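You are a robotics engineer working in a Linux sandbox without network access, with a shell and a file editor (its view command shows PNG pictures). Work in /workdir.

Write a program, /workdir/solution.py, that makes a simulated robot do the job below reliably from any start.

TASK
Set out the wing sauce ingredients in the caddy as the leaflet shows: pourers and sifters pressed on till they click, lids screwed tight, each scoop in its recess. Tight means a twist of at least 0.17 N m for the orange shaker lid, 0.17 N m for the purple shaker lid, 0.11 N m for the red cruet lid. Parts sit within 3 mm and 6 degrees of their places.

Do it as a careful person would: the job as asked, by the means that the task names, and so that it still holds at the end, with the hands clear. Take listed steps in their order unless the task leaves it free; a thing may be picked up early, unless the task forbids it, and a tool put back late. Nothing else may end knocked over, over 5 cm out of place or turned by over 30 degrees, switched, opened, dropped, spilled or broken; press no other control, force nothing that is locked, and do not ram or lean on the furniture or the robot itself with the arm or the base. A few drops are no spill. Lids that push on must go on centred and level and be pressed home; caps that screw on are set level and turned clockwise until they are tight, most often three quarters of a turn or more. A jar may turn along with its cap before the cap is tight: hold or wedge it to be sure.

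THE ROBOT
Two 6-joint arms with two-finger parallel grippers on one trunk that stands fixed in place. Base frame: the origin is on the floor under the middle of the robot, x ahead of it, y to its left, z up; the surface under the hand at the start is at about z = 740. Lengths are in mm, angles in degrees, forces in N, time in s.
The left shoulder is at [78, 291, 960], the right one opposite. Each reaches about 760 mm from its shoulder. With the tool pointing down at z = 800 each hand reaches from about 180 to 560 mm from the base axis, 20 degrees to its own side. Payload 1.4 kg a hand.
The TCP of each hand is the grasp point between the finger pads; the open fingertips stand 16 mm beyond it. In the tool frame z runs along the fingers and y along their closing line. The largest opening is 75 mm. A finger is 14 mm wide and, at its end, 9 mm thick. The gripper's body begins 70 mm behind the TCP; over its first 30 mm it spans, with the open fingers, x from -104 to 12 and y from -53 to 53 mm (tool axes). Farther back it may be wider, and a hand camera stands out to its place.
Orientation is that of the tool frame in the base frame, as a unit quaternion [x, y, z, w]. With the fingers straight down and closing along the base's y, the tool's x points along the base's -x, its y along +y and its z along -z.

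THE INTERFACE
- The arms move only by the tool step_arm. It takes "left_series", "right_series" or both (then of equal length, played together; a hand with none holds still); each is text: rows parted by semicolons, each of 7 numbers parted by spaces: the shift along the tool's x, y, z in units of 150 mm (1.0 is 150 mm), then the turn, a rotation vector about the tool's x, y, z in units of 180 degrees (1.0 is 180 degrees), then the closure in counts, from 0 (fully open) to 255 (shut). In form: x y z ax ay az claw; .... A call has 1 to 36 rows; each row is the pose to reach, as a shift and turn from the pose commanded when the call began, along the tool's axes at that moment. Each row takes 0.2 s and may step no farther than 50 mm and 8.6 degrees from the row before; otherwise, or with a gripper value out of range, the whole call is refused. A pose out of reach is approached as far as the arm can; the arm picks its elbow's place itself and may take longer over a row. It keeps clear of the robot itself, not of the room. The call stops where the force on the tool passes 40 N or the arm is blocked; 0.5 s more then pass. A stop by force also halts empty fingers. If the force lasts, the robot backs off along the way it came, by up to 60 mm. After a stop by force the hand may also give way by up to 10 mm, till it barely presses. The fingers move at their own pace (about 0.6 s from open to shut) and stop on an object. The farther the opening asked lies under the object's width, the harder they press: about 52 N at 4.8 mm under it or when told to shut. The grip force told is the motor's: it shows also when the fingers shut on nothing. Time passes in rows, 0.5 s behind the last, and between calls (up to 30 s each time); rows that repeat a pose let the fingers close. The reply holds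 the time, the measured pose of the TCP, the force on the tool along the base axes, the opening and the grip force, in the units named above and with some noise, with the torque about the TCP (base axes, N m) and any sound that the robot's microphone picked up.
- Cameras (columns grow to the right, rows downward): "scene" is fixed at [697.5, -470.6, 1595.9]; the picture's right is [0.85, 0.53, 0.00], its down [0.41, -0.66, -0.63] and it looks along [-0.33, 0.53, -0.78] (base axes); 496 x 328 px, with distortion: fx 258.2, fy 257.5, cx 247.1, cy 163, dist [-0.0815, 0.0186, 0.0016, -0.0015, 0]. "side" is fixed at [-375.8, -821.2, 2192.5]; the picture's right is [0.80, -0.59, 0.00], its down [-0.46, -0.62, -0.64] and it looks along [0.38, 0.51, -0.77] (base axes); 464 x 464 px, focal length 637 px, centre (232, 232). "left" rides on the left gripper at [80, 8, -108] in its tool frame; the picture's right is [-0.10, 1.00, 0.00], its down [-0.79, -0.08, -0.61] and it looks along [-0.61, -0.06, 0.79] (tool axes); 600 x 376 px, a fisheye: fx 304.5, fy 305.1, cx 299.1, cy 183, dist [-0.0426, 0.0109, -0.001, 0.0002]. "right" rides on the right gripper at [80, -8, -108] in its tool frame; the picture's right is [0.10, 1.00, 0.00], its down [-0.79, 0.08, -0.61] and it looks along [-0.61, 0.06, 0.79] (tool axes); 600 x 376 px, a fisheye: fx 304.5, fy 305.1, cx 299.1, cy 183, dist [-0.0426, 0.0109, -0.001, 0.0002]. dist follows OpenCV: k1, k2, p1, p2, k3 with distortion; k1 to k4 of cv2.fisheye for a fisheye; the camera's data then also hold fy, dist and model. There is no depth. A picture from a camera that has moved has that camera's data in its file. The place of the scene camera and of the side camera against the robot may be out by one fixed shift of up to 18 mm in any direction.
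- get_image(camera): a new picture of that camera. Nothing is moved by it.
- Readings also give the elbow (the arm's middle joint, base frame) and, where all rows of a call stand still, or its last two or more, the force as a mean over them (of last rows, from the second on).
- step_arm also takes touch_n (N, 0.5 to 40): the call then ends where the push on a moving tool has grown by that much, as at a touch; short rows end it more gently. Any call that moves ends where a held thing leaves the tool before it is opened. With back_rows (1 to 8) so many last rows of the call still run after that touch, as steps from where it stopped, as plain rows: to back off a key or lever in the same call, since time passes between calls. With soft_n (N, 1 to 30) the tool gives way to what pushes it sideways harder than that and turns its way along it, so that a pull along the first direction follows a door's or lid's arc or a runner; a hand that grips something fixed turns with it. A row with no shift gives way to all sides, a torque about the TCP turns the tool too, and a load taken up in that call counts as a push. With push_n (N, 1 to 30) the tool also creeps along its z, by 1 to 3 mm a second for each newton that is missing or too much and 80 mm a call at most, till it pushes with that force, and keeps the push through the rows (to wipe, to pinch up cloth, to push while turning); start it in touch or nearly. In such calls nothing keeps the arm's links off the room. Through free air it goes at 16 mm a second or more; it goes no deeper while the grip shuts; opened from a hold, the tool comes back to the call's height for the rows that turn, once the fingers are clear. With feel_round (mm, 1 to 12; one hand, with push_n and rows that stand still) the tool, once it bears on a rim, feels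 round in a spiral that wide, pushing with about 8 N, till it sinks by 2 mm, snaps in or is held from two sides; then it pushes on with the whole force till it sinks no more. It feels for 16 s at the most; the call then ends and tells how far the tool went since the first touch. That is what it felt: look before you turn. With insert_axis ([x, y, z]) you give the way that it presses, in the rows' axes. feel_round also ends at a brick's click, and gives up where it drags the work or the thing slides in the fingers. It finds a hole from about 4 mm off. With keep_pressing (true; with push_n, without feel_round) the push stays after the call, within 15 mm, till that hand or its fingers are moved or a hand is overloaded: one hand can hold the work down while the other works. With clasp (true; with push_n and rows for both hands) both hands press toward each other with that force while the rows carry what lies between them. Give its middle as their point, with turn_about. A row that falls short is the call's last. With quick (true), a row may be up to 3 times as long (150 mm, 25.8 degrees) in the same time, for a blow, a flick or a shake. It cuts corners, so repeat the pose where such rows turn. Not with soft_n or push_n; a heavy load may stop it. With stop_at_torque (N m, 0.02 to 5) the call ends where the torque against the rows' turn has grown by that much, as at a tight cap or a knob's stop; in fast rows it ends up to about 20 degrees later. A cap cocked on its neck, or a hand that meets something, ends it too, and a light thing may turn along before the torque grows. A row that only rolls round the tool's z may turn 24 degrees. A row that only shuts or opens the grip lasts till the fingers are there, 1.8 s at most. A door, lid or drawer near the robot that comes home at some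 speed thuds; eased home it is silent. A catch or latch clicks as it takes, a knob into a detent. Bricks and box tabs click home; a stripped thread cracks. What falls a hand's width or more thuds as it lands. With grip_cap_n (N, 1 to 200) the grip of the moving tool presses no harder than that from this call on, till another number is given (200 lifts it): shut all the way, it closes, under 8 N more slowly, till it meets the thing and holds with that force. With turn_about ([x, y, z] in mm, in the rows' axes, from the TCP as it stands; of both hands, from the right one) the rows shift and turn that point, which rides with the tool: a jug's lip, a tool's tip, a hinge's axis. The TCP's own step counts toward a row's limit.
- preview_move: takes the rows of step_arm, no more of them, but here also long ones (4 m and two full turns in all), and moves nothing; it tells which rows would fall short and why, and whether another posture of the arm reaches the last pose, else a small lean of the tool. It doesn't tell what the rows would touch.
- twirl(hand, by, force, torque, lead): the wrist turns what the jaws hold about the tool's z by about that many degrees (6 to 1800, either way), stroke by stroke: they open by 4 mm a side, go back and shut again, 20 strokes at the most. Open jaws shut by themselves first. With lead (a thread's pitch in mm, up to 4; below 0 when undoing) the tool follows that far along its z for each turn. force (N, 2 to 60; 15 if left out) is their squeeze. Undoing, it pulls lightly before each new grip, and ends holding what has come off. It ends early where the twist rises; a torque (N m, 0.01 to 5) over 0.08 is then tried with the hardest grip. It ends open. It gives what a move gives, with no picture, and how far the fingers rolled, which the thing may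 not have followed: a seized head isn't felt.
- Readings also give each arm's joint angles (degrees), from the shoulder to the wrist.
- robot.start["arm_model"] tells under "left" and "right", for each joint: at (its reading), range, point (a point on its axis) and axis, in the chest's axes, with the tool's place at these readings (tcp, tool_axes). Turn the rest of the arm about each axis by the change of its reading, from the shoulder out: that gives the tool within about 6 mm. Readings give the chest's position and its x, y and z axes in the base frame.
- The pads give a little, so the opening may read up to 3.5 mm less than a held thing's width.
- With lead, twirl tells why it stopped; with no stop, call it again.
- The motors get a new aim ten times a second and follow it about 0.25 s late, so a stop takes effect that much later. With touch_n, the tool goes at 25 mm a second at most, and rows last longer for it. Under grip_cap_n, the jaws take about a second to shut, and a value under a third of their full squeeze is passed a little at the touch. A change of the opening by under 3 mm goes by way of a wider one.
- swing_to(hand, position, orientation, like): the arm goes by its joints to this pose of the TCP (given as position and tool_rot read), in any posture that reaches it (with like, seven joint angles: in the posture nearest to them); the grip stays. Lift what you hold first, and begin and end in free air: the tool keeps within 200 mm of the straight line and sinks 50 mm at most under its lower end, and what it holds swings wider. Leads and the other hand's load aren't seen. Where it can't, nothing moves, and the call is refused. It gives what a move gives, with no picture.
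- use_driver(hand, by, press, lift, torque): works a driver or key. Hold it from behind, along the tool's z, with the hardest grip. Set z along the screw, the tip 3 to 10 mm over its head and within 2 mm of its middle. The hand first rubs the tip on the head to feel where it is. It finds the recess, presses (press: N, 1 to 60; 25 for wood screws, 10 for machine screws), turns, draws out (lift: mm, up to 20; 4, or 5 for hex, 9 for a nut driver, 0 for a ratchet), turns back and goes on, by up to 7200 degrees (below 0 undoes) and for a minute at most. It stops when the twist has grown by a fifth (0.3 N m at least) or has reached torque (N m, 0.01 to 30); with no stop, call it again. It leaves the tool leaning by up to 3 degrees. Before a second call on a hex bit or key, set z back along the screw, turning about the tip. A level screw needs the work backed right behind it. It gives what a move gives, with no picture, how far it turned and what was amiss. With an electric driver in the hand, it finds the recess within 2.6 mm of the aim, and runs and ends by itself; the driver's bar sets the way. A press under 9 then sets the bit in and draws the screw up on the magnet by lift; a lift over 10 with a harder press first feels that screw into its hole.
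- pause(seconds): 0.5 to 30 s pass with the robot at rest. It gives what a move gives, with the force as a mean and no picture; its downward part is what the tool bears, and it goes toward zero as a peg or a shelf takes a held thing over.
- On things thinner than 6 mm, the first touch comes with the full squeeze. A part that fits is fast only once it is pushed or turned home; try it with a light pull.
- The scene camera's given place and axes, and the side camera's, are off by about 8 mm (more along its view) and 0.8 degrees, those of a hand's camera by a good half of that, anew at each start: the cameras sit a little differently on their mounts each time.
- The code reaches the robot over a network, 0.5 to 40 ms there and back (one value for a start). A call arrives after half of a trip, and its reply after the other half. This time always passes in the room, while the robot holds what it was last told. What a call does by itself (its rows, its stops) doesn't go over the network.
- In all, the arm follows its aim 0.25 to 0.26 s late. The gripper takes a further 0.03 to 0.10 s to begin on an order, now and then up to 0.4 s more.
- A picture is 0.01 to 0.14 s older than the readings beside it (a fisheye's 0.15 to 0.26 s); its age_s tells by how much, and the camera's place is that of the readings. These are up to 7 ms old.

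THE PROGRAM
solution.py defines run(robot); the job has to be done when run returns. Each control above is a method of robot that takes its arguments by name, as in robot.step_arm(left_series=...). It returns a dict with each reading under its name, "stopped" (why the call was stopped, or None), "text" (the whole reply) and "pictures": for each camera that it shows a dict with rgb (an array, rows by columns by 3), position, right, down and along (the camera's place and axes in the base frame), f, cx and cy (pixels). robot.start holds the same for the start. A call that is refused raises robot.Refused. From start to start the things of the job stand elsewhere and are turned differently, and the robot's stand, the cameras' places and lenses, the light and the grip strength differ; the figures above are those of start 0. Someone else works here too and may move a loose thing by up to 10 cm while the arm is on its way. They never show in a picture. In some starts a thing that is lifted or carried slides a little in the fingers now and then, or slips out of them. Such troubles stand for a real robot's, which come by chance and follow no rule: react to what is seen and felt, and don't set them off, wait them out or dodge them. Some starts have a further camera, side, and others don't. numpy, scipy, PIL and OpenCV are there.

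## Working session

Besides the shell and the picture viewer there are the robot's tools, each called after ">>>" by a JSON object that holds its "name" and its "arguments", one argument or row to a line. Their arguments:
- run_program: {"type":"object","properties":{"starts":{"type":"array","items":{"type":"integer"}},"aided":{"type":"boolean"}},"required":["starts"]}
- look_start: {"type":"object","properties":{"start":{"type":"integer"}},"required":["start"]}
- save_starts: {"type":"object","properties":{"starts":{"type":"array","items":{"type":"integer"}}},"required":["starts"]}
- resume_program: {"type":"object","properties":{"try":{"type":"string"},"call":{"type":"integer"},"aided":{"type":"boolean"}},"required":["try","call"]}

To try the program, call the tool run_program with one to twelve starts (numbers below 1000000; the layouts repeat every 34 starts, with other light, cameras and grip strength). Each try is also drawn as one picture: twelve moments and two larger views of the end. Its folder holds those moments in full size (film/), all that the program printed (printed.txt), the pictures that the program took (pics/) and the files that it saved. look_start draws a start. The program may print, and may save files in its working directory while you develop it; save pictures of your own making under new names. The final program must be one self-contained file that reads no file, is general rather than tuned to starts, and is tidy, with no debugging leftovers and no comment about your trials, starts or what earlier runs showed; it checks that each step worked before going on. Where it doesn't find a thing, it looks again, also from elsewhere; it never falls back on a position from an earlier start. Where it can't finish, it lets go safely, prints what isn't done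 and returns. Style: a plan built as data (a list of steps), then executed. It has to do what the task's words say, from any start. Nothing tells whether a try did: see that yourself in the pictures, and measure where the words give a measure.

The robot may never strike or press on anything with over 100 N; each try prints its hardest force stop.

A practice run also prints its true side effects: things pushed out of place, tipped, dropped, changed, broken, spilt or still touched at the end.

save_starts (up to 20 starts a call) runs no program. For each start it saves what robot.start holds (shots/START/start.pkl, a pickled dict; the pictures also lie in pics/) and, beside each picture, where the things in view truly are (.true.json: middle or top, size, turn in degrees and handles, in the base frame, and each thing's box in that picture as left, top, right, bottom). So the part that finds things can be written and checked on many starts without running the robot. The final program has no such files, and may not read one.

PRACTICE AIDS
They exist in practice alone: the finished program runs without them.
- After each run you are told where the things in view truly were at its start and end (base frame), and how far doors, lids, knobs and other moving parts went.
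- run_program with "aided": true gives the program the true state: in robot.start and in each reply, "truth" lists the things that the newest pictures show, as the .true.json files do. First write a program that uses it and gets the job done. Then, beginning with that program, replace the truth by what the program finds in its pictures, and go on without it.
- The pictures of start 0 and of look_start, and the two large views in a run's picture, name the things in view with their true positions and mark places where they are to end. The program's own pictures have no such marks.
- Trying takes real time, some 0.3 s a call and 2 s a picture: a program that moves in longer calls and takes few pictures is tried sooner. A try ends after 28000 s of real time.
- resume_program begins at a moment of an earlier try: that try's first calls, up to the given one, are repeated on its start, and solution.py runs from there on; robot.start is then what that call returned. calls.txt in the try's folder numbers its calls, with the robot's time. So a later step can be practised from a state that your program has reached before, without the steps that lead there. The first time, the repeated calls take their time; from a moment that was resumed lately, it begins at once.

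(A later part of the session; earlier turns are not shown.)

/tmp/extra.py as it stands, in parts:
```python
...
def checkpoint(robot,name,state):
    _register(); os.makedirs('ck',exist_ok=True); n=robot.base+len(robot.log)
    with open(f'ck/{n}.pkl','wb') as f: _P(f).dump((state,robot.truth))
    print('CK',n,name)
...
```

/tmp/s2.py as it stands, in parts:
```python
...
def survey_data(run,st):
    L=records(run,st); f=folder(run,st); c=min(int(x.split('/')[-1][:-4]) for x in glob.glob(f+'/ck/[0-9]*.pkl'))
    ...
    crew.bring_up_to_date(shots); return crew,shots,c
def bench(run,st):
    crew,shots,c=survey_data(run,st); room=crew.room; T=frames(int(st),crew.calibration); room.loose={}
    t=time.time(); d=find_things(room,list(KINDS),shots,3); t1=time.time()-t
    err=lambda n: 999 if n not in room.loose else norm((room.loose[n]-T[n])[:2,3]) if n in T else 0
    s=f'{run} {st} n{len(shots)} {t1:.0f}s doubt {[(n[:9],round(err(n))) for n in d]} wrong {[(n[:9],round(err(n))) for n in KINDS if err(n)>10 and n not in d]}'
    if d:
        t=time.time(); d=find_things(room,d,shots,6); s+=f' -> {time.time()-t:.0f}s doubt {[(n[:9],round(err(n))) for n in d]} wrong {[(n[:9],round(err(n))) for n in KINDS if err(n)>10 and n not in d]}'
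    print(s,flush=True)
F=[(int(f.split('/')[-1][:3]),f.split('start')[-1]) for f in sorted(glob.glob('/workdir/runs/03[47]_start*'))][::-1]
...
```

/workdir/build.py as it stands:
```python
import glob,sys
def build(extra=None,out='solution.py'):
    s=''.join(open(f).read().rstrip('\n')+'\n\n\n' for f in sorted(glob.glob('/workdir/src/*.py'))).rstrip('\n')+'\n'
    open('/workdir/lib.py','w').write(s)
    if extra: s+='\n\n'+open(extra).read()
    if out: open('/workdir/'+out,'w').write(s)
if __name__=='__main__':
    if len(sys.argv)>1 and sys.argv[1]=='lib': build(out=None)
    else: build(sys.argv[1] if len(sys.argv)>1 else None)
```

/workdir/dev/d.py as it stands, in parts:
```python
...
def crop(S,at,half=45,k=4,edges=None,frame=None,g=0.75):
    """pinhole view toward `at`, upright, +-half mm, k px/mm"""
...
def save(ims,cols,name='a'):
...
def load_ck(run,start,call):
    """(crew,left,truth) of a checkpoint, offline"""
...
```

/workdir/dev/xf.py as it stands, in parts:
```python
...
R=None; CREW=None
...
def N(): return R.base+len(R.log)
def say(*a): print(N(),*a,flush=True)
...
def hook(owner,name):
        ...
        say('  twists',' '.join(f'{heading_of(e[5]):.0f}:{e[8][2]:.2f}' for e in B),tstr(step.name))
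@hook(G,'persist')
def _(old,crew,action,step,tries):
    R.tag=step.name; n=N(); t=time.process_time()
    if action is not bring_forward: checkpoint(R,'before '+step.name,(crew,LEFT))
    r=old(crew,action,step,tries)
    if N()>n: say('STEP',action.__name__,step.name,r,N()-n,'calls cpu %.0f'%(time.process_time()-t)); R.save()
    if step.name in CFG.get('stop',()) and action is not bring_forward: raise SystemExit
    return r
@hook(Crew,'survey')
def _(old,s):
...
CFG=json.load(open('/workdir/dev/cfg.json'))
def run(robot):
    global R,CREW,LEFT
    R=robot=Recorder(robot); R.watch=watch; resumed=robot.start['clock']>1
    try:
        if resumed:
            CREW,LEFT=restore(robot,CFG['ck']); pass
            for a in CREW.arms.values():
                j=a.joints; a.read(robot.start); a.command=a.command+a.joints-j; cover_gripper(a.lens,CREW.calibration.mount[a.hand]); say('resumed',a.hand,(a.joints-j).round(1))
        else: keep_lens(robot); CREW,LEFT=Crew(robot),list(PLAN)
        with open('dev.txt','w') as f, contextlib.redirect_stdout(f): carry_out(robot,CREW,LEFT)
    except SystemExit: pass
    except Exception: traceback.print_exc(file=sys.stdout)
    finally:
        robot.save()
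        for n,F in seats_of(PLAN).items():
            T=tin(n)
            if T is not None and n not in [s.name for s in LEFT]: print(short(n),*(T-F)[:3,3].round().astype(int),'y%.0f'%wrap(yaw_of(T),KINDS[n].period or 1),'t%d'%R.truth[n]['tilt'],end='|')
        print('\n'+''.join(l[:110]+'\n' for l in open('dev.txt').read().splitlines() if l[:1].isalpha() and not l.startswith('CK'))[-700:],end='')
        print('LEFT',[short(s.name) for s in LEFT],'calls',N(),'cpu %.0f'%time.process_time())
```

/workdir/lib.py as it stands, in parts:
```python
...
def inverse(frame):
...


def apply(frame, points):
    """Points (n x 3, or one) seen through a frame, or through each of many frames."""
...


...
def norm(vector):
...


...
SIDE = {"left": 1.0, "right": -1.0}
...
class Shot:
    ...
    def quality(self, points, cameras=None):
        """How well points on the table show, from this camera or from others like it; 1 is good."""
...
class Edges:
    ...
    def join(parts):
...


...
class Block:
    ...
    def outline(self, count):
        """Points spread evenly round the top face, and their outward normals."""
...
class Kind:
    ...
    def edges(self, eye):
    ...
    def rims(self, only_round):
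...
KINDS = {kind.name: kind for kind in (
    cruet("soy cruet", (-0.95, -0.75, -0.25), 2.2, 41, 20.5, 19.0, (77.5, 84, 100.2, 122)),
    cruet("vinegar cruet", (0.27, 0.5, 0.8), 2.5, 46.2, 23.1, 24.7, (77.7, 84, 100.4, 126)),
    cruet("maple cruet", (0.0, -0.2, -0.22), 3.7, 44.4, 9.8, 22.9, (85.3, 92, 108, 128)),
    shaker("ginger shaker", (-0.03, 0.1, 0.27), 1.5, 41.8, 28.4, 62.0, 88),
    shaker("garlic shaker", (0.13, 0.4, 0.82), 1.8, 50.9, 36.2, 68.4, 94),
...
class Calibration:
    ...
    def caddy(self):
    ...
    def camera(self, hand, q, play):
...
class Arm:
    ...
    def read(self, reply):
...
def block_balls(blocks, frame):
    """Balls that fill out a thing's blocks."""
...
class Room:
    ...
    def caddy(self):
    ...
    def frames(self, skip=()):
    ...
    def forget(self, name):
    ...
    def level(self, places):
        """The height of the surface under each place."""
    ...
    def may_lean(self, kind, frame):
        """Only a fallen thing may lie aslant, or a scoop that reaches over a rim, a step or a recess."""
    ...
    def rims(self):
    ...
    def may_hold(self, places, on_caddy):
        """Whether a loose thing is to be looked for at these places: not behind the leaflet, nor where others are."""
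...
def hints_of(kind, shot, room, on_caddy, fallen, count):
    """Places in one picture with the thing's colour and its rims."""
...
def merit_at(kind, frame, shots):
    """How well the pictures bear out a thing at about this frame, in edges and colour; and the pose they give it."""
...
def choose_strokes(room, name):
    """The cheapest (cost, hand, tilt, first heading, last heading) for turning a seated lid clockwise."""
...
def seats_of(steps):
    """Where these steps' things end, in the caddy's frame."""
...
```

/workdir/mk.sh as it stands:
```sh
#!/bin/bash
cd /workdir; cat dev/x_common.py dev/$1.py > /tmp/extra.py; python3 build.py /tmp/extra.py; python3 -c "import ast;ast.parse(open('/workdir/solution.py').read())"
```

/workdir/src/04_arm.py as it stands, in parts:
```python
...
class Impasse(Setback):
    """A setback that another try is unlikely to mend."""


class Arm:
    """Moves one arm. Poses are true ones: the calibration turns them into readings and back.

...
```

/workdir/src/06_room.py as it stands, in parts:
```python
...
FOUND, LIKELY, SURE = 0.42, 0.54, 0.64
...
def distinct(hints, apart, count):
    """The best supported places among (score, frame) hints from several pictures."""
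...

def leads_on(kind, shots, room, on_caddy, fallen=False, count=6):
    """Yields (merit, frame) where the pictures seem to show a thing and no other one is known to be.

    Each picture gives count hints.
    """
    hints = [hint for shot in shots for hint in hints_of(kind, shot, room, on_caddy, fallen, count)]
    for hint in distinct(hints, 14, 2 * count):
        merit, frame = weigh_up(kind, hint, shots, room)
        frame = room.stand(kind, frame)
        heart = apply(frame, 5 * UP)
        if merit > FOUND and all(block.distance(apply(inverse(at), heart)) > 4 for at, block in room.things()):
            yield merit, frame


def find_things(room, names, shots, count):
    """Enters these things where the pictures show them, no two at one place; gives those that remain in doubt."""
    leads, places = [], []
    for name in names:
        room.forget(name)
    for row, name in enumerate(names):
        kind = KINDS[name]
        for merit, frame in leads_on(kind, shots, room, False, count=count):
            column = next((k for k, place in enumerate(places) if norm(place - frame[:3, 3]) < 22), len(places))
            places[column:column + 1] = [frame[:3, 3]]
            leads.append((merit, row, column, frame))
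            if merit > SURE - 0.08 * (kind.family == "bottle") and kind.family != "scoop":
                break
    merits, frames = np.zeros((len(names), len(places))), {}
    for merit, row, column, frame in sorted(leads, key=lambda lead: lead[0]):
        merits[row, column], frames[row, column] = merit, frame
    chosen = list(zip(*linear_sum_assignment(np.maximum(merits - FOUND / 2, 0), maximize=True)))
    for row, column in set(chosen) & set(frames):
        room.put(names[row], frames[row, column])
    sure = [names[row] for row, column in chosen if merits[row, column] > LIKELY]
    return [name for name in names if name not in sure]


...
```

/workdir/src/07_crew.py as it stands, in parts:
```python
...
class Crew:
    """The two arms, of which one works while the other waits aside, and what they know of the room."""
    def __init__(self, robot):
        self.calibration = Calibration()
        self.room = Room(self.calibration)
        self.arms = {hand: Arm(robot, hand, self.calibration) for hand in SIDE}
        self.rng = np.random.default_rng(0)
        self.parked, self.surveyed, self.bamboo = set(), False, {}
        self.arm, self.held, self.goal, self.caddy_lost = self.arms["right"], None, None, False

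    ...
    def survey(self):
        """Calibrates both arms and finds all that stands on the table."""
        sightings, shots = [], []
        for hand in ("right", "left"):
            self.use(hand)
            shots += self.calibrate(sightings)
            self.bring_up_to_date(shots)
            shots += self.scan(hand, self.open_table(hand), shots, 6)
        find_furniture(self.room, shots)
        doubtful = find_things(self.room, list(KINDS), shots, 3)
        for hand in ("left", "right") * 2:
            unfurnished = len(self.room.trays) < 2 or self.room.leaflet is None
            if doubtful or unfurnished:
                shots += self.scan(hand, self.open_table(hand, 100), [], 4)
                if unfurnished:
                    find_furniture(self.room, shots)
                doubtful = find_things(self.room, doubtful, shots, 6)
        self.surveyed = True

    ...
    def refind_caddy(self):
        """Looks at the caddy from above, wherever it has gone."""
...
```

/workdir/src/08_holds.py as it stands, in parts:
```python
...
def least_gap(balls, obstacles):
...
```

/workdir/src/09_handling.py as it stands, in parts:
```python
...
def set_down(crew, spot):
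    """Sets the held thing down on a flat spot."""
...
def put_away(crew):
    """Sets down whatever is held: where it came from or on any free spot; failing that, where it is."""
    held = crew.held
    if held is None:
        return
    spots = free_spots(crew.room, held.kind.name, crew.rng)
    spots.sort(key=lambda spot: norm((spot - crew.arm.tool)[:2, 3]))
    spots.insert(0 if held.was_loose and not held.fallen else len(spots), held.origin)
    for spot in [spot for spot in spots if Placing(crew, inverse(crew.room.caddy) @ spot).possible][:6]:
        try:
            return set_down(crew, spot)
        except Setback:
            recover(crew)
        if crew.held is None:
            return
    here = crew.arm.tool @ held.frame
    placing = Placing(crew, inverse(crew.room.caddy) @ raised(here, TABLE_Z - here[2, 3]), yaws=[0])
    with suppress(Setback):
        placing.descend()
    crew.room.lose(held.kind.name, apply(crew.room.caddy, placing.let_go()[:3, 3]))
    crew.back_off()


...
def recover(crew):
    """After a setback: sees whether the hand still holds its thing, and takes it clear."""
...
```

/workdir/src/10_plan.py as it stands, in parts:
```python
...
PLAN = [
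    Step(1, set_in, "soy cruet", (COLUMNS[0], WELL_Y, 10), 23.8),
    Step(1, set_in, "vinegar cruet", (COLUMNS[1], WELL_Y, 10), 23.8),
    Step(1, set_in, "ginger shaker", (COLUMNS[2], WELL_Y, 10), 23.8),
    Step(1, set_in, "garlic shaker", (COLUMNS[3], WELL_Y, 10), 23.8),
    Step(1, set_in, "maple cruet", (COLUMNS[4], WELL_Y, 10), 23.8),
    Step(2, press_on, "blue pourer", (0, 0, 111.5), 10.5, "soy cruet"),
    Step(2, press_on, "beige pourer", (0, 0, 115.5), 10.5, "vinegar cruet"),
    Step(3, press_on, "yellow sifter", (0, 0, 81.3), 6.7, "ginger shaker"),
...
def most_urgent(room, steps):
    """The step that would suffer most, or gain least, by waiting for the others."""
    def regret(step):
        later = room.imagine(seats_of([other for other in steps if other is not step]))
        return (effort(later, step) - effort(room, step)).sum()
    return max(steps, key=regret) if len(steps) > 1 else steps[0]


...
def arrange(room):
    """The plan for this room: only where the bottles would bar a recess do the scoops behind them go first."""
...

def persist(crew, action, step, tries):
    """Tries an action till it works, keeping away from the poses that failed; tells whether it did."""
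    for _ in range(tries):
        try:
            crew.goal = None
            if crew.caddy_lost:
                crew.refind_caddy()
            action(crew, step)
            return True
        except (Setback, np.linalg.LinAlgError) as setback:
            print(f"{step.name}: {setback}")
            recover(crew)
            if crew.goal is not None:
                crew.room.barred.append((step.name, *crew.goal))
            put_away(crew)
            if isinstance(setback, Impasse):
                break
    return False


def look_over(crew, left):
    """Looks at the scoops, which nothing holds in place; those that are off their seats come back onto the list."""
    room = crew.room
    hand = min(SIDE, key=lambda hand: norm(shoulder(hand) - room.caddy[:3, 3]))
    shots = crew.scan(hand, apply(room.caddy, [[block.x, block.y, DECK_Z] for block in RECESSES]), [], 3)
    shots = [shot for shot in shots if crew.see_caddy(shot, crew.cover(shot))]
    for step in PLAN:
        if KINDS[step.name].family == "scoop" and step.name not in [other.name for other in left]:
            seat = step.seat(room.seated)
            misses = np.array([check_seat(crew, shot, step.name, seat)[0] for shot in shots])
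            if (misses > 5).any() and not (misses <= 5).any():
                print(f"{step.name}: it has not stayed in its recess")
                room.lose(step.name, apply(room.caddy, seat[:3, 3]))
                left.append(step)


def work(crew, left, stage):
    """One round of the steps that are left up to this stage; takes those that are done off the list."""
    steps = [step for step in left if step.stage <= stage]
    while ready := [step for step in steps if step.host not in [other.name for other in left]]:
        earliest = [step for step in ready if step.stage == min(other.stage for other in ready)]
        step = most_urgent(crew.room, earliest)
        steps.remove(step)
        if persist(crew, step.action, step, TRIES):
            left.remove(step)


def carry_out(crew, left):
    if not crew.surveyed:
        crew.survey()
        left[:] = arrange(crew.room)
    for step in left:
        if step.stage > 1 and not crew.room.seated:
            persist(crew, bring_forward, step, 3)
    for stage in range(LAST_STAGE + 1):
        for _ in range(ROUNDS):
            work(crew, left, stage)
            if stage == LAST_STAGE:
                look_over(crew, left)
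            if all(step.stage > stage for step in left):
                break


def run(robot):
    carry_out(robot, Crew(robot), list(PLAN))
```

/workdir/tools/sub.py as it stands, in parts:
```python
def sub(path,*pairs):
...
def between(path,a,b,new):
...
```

```bash
cd /workdir && PYTHONPATH=$PYTHONPATH:/workdir/tools python3 - <<'E'
from sub import sub,between
between('src/10_plan.py','def persist(','def look_over(','''def persist(crew, subject, action, tries=4):
    """Tries an action till it works, keeping away from the poses that failed; tells whether it did."""
    crew.room.barred = crew.failures.setdefault(subject, [])
    for _ in range(tries):
        try:
            crew.goal = None
            if crew.caddy_lost:
                crew.refind_caddy()
            action()
            return True
        except MISHAPS as setback:
            print(f"{subject}: {setback}")
            recover(crew)
            if crew.goal is not None:
                crew.room.barred.append(crew.goal)
            put_away(crew)
            if isinstance(setback, Impasse):
                break
    return False


''')
between('src/10_plan.py','def work(',None,'''def work(crew, left, stage):
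    """One round through a stage; takes the steps that are done off the list."""
    undone = [step.name for step in left]
    steps = [step for step in left if step.stage == stage and step.host not in undone]
    while steps:
        step = most_urgent(crew.room, steps)
        steps.remove(step)
        if persist(crew, step.name, partial(step.action, crew, step)):
            left.remove(step)
        if not steps and all(other.stage <= stage for other in left):
            persist(crew, "scoops", partial(look_over, crew, left))


def carry_out(crew, left):
    """Each stage gets two rounds before the next begins; what is left then gets two more."""
    if not crew.surveyed:
        if not persist(crew, "survey", crew.survey, 3):
            return
        left[:] = arrange(crew.room)
    for step in left:
        if step.stage > 1 and not crew.room.seated:
            persist(crew, step.name, partial(bring_forward, crew, step), 3)
    for stage in 2 * sorted(2 * list(range(PLAN[-1].stage + 1))):
        work(crew, left, stage)


def run(robot):
    crew, left = Crew(robot), list(PLAN)
    try:
        carry_out(crew, left)
        for hand in SIDE:
            persist(crew, f"{hand} hand", partial(crew.park, hand))
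    except MISHAPS as trouble:
        print(f"Stopping: {trouble}")
    print("Not done: " + ", ".join(step.name for step in left) if left else "The caddy is set out.")
''')
sub('src/10_plan.py','''    """The step that would suffer most, or gain least, by waiting for the others."""
''','''    """A step whose thing has gone astray, or the one that would suffer most by waiting for the others."""
''','''    return max(steps, key=regret) if len(steps) > 1 else steps[0]
''','''    steps = [step for step in steps if step.name not in room.frames()] or steps
    return max(steps, key=regret) if len(steps) > 1 else steps[0]
''')
sub('src/04_arm.py','''    """A setback that another try is unlikely to mend."""
''','''    """A setback that another try is unlikely to mend."""


MISHAPS = Setback, np.linalg.LinAlgError
''')
sub('src/07_crew.py','self.parked, self.surveyed, self.bamboo = set(), False, {}','self.parked, self.surveyed, self.bamboo, self.failures = set(), False, {}, {}')
sub('src/09_handling.py','''            return set_down(crew, spot)
        except Setback:''','''            return set_down(crew, spot)
        except MISHAPS:''')
between('dev/xf.py',"@hook(G,'persist')","@hook(Crew,'survey')","""@hook(G,'persist')
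def _(old,crew,name,action,tries=4):
    R.tag=name; n=N(); t=time.process_time(); f=getattr(action,'func',action); isstep=name in KINDS and f is not bring_forward
    if isstep: checkpoint(R,'before '+name,(crew,LEFT))
    r=old(crew,name,action,tries)
    if N()>n: say('STEP',f.__name__,name,r,N()-n,'calls cpu %.0f'%(time.process_time()-t)); R.save()
    if name in CFG.get('stop',()) and isstep: raise SystemExit
    return r
""")
sub('dev/xf.py',"carry_out(robot,CREW,LEFT)","carry_out(CREW,LEFT); [persist(CREW,h+' hand',partial(CREW.park,h)) for h in SIDE]")
E
cat /tmp/b0.txt /tmp/b1.txt; ps aux | grep python | head; free -m; cat py
```

```text
37 79 n28 80s doubt [('beige pou', 999)] wrong [] -> 9s doubt [('beige pou', 727)] wrong []
37 78 n24 73s doubt [] wrong []
agent     6197  0.0  0.0   4320  2624 ?        S    21:32   0:00 grep python
               total        used        free      shared  buff/cache   available
Mem:            3987         756        3095          13         375        3230
Swap:              0           0           0
#!/bin/bash
cd /workdir/dev; export OMP_NUM_THREADS=1 OPENBLAS_NUM_THREADS=1; python3 /workdir/build.py lib; exec python3 -c "from d import *
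import sys; exec(sys.stdin.read())"
```

```bash
cd /workdir && sed -n '1,/^def bench/p' /tmp/s2.py | sed '$d' > dev/sv.py && ./py <<'E'
exec(open('/workdir/dev/sv.py').read())
crew,shots,c=survey_data(37,'79'); room=crew.room; T=frames(79,crew.calibration); n='beige pourer'; K=KINDS[n]; F=T[n]
print(F[:3,3], room.loose.get(n)); room.forget(n)
ims=[]
for S in shots:
    q=S.quality(apply(F,K.drawn[0][0].outline(6)[0])).mean()
    if q>0.05:
        H=hints_of(K,S,room,False,False,12)
        print(S.rec['call'],S.hand,'q %.2f'%q,[(i,round(float(s),2),int(norm((f-F)[:2,3]))) for i,(s,f) in enumerate(H) if norm((f-F)[:2,3])<15 or i in(0,5)])
        ims+=[crop(S,apply(F,[0,0,12]),40,3.5),crop(S,apply(F,[0,0,12]),40,3.5,K.edges(apply(inverse(F),S.camera[:3,3])),F)]
print(merit_at(K,F,shots)[0], room.may_hold(F[None,:3,3]*[1,1,0]+[0,0,740],False))
save(ims[:12],6)
E
```

```text
[177.34 -62.04 739.5 ] [[  1.    -0.     0.   384.21]
 [  0.     1.     0.   641.53]
 [  0.     0.     1.   740.  ]
 [  0.     0.     0.     1.  ]]
28 right q 0.43 [(0, 0.2, 3), (5, 0.14, 322)]
31 right q 0.47 [(0, 0.19, 378), (1, 0.18, 5), (5, 0.17, 17)]
77 left q 0.26 [(0, 0.27, 774), (5, 0.22, 798)]
0.5955660955347124 [ True]
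```

View /workdir/view/a.png

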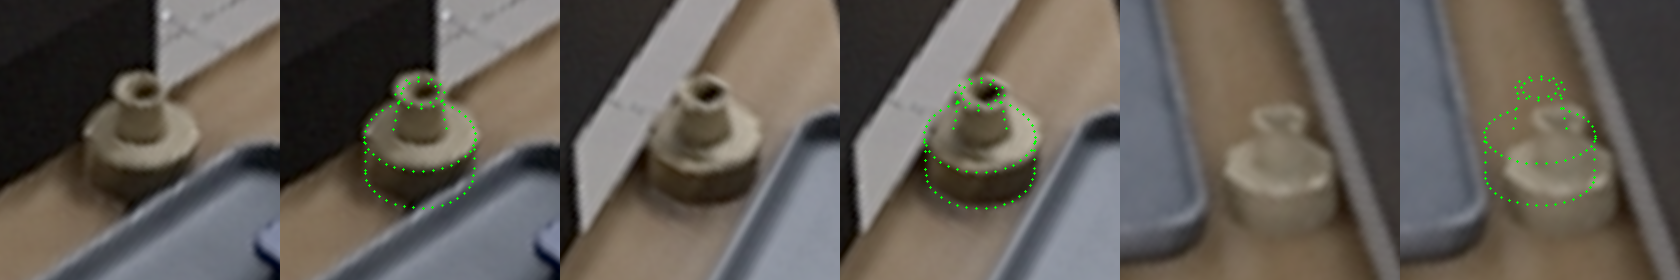

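```bash
cd /workdir && pkill -f "from d import" ; cat /tmp/b0.txt /tmp/b1.txt; PYTHONPATH=$PYTHONPATH:/workdir/tools python3 - <<'E'
from sub import sub,between
sub('src/06_room.py',
'''def leads_on(kind, shots, room, on_caddy, fallen=False, count=6):
    """Yields (merit, frame) where the pictures seem to show a thing and no other one is known to be.

    Each picture gives count hints.
    """
    hints = [hint for shot in shots for hint in hints_of(kind, shot, room, on_caddy, fallen, count)]
    for hint in distinct(hints, 14, 2 * count):
''','''def leads_on(kind, shots, room, on_caddy, fallen=False, thorough=True):
    """Yields (merit, frame) where the pictures seem to show a thing and no other one is known to be."""
    hints = [hint for shot in shots for hint in hints_of(kind, shot, room, on_caddy, fallen, 5 if thorough else 3)]
    for hint in distinct(hints, 14, 2 * len(shots) + 6 if thorough else 6):
''',
'''            yield merit, frame

''','''            yield merit, frame
            if merit > SURE - 0.08 * (kind.family == "bottle") and kind.family != "scoop":
                return

''',
'''            if merit > SURE - 0.08 * (kind.family == "bottle") and kind.family != "scoop":
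                break
''','',
'def find_things(room, names, shots, count):','def find_things(room, names, shots, thorough):',
'''        kind = KINDS[name]
        for merit, frame in leads_on(kind, shots, room, False, count=count):''','''        for merit, frame in leads_on(KINDS[name], shots, room, False, thorough=thorough):''')
sub('src/07_crew.py','list(KINDS), shots, 3)','list(KINDS), shots, False)','doubtful, shots, 6)','doubtful, shots, True)')
E
sed -i 's/shots,3)/shots,False)/; s/shots,6)/shots,True)/' /tmp/s2.py; python3 build.py lib
(K=0 ./py < /tmp/s2.py > /tmp/b0.txt 2>&1 & sleep 2; K=1 ./py < /tmp/s2.py > /tmp/b1.txt 2>&1 &) ; sleep 560; cat /tmp/b0.txt /tmp/b1.txt
```

```text
37 79 n28 80s doubt [('beige pou', 999)] wrong [] -> 9s doubt [('beige pou', 727)] wrong []
37 78 n24 73s doubt [] wrong []
37 66 n21 106s doubt [] wrong []
37 79 n28 104s doubt [('beige pou', 999)] wrong [] -> 29s doubt [] wrong []
37 67 n21 64s doubt [] wrong []
37 63 n22 92s doubt [] wrong [('soy cruet', 12)]
37 57 n22 66s doubt [('red cruet', 0)] wrong [] -> 15s doubt [('red cruet', 0)] wrong []
37 55 n21 58s doubt [] wrong []
37 78 n24 90s doubt [] wrong []
37 66 n21 75s doubt [] wrong []
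37 62 n32 116s doubt [('teaspoon ', 1)] wrong [] -> 70s doubt [('teaspoon ', 1)] wrong []
37 56 n22 71s doubt [] wrong []
37 54 n22 56s doubt [] wrong []
37 51 n22 68s doubt [] wrong []
```

```bash
cd /workdir && pkill -f "from d import"; cat dev/cfg.json; echo '{}' > dev/cfg.json; ./mk.sh xf; ./py <<'E'
crew,left,truth=load_ck(37,66,867); print(choose_strokes(crew.room,'orange shaker lid'))
room=crew.room
for n in KINDS:
    if 'scoop' in n: print(n,room.may_lean(KINDS[n],room.frames()[n]),room.may_lean(KINDS[n],room.caddy@seats_of(PLAN)[n]))
E
python3 -m pyflakes lib.py 2>&1 | head
```

```text
{}
(49.3, 'left', 32, np.float64(20.262400974763324), np.float64(0.2624009747633238))
half teaspoon scoop True True
teaspoon scoop True True
half tablespoon scoop False True
tablespoon scoop False True
python3.13: No module named pyflakes
```

```bash
cd /workdir && ./py <<'E'
import collections
cnt=collections.Counter()
for f in sorted(glob.glob('/workdir/runs/03[47]_start*')):
    run=int(f.split('/')[-1][:3]); st=f.split('start')[-1]
    c=min(int(x.split('/')[-1][:-4]) for x in glob.glob(f+'/ck/[0-9]*.pkl')); crew,left,truth=load_ck(run,st,c); room=crew.room
    for n,F in room.loose.items():
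        if 'scoop' in n:
            m=room.may_lean(KINDS[n],F); cnt[bool(m)]+=1
            if m: b=block_balls(KINDS[n].solids,F); print(st,n[:9],F[:3,3].round(),np.unique(room.level(b[:,:3])),round(least_gap(b,room.rims()),1),truth[n]['tilt'] if n in truth else None)
print(cnt)
E
```

```text
42 half teas [ 320. -167.  740.] [740.] 0.5 0
46 teaspoon  [ 285. -296.  744.] [740. 744.] 3.2 0
48 half teas [ 372. -430.  740.] [740. 744.] 4.1 3
49 half teas [ 287. -348.  744.] [740. 744.] 0.8 4
49 teaspoon  [ 303. -223.  744.] [744.] 1.0 0
51 half teas [ 310. -310.  744.] [740. 744.] 3.7 0
52 teaspoon  [ 461. -326.  740.] [740. 744.] -0.5 4
54 teaspoon  [ 532. -293.  740.] [740.] 0.1 0
63 half teas [ 544. -333.  740.] [740. 744.] -0.8 5
66 half teas [ 458. -330.  740.] [740. 744.] 1.6 4
66 teaspoon  [427. -64. 744.] [744.] 0.4 0
Counter({False: 77, True: 11})
```

```bash
cd /workdir && ./py <<'E'
for f in sorted(glob.glob('/workdir/runs/03[47]_start*')):
    run=int(f.split('/')[-1][:3]); st=f.split('start')[-1]
    c=min(int(x.split('/')[-1][:-4]) for x in glob.glob(f+'/ck/[0-9]*.pkl')); crew,left,truth=load_ck(run,st,c); room=crew.room
    for n,F in room.loose.items():
        if 'scoop' in n and n in truth and truth[n]['tilt']>1 and not room.may_lean(KINDS[n],F): print(st,n,F[:3,3].round(),truth[n]['tilt'])
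E
./mk.sh xf
```

```text
(no output)
```

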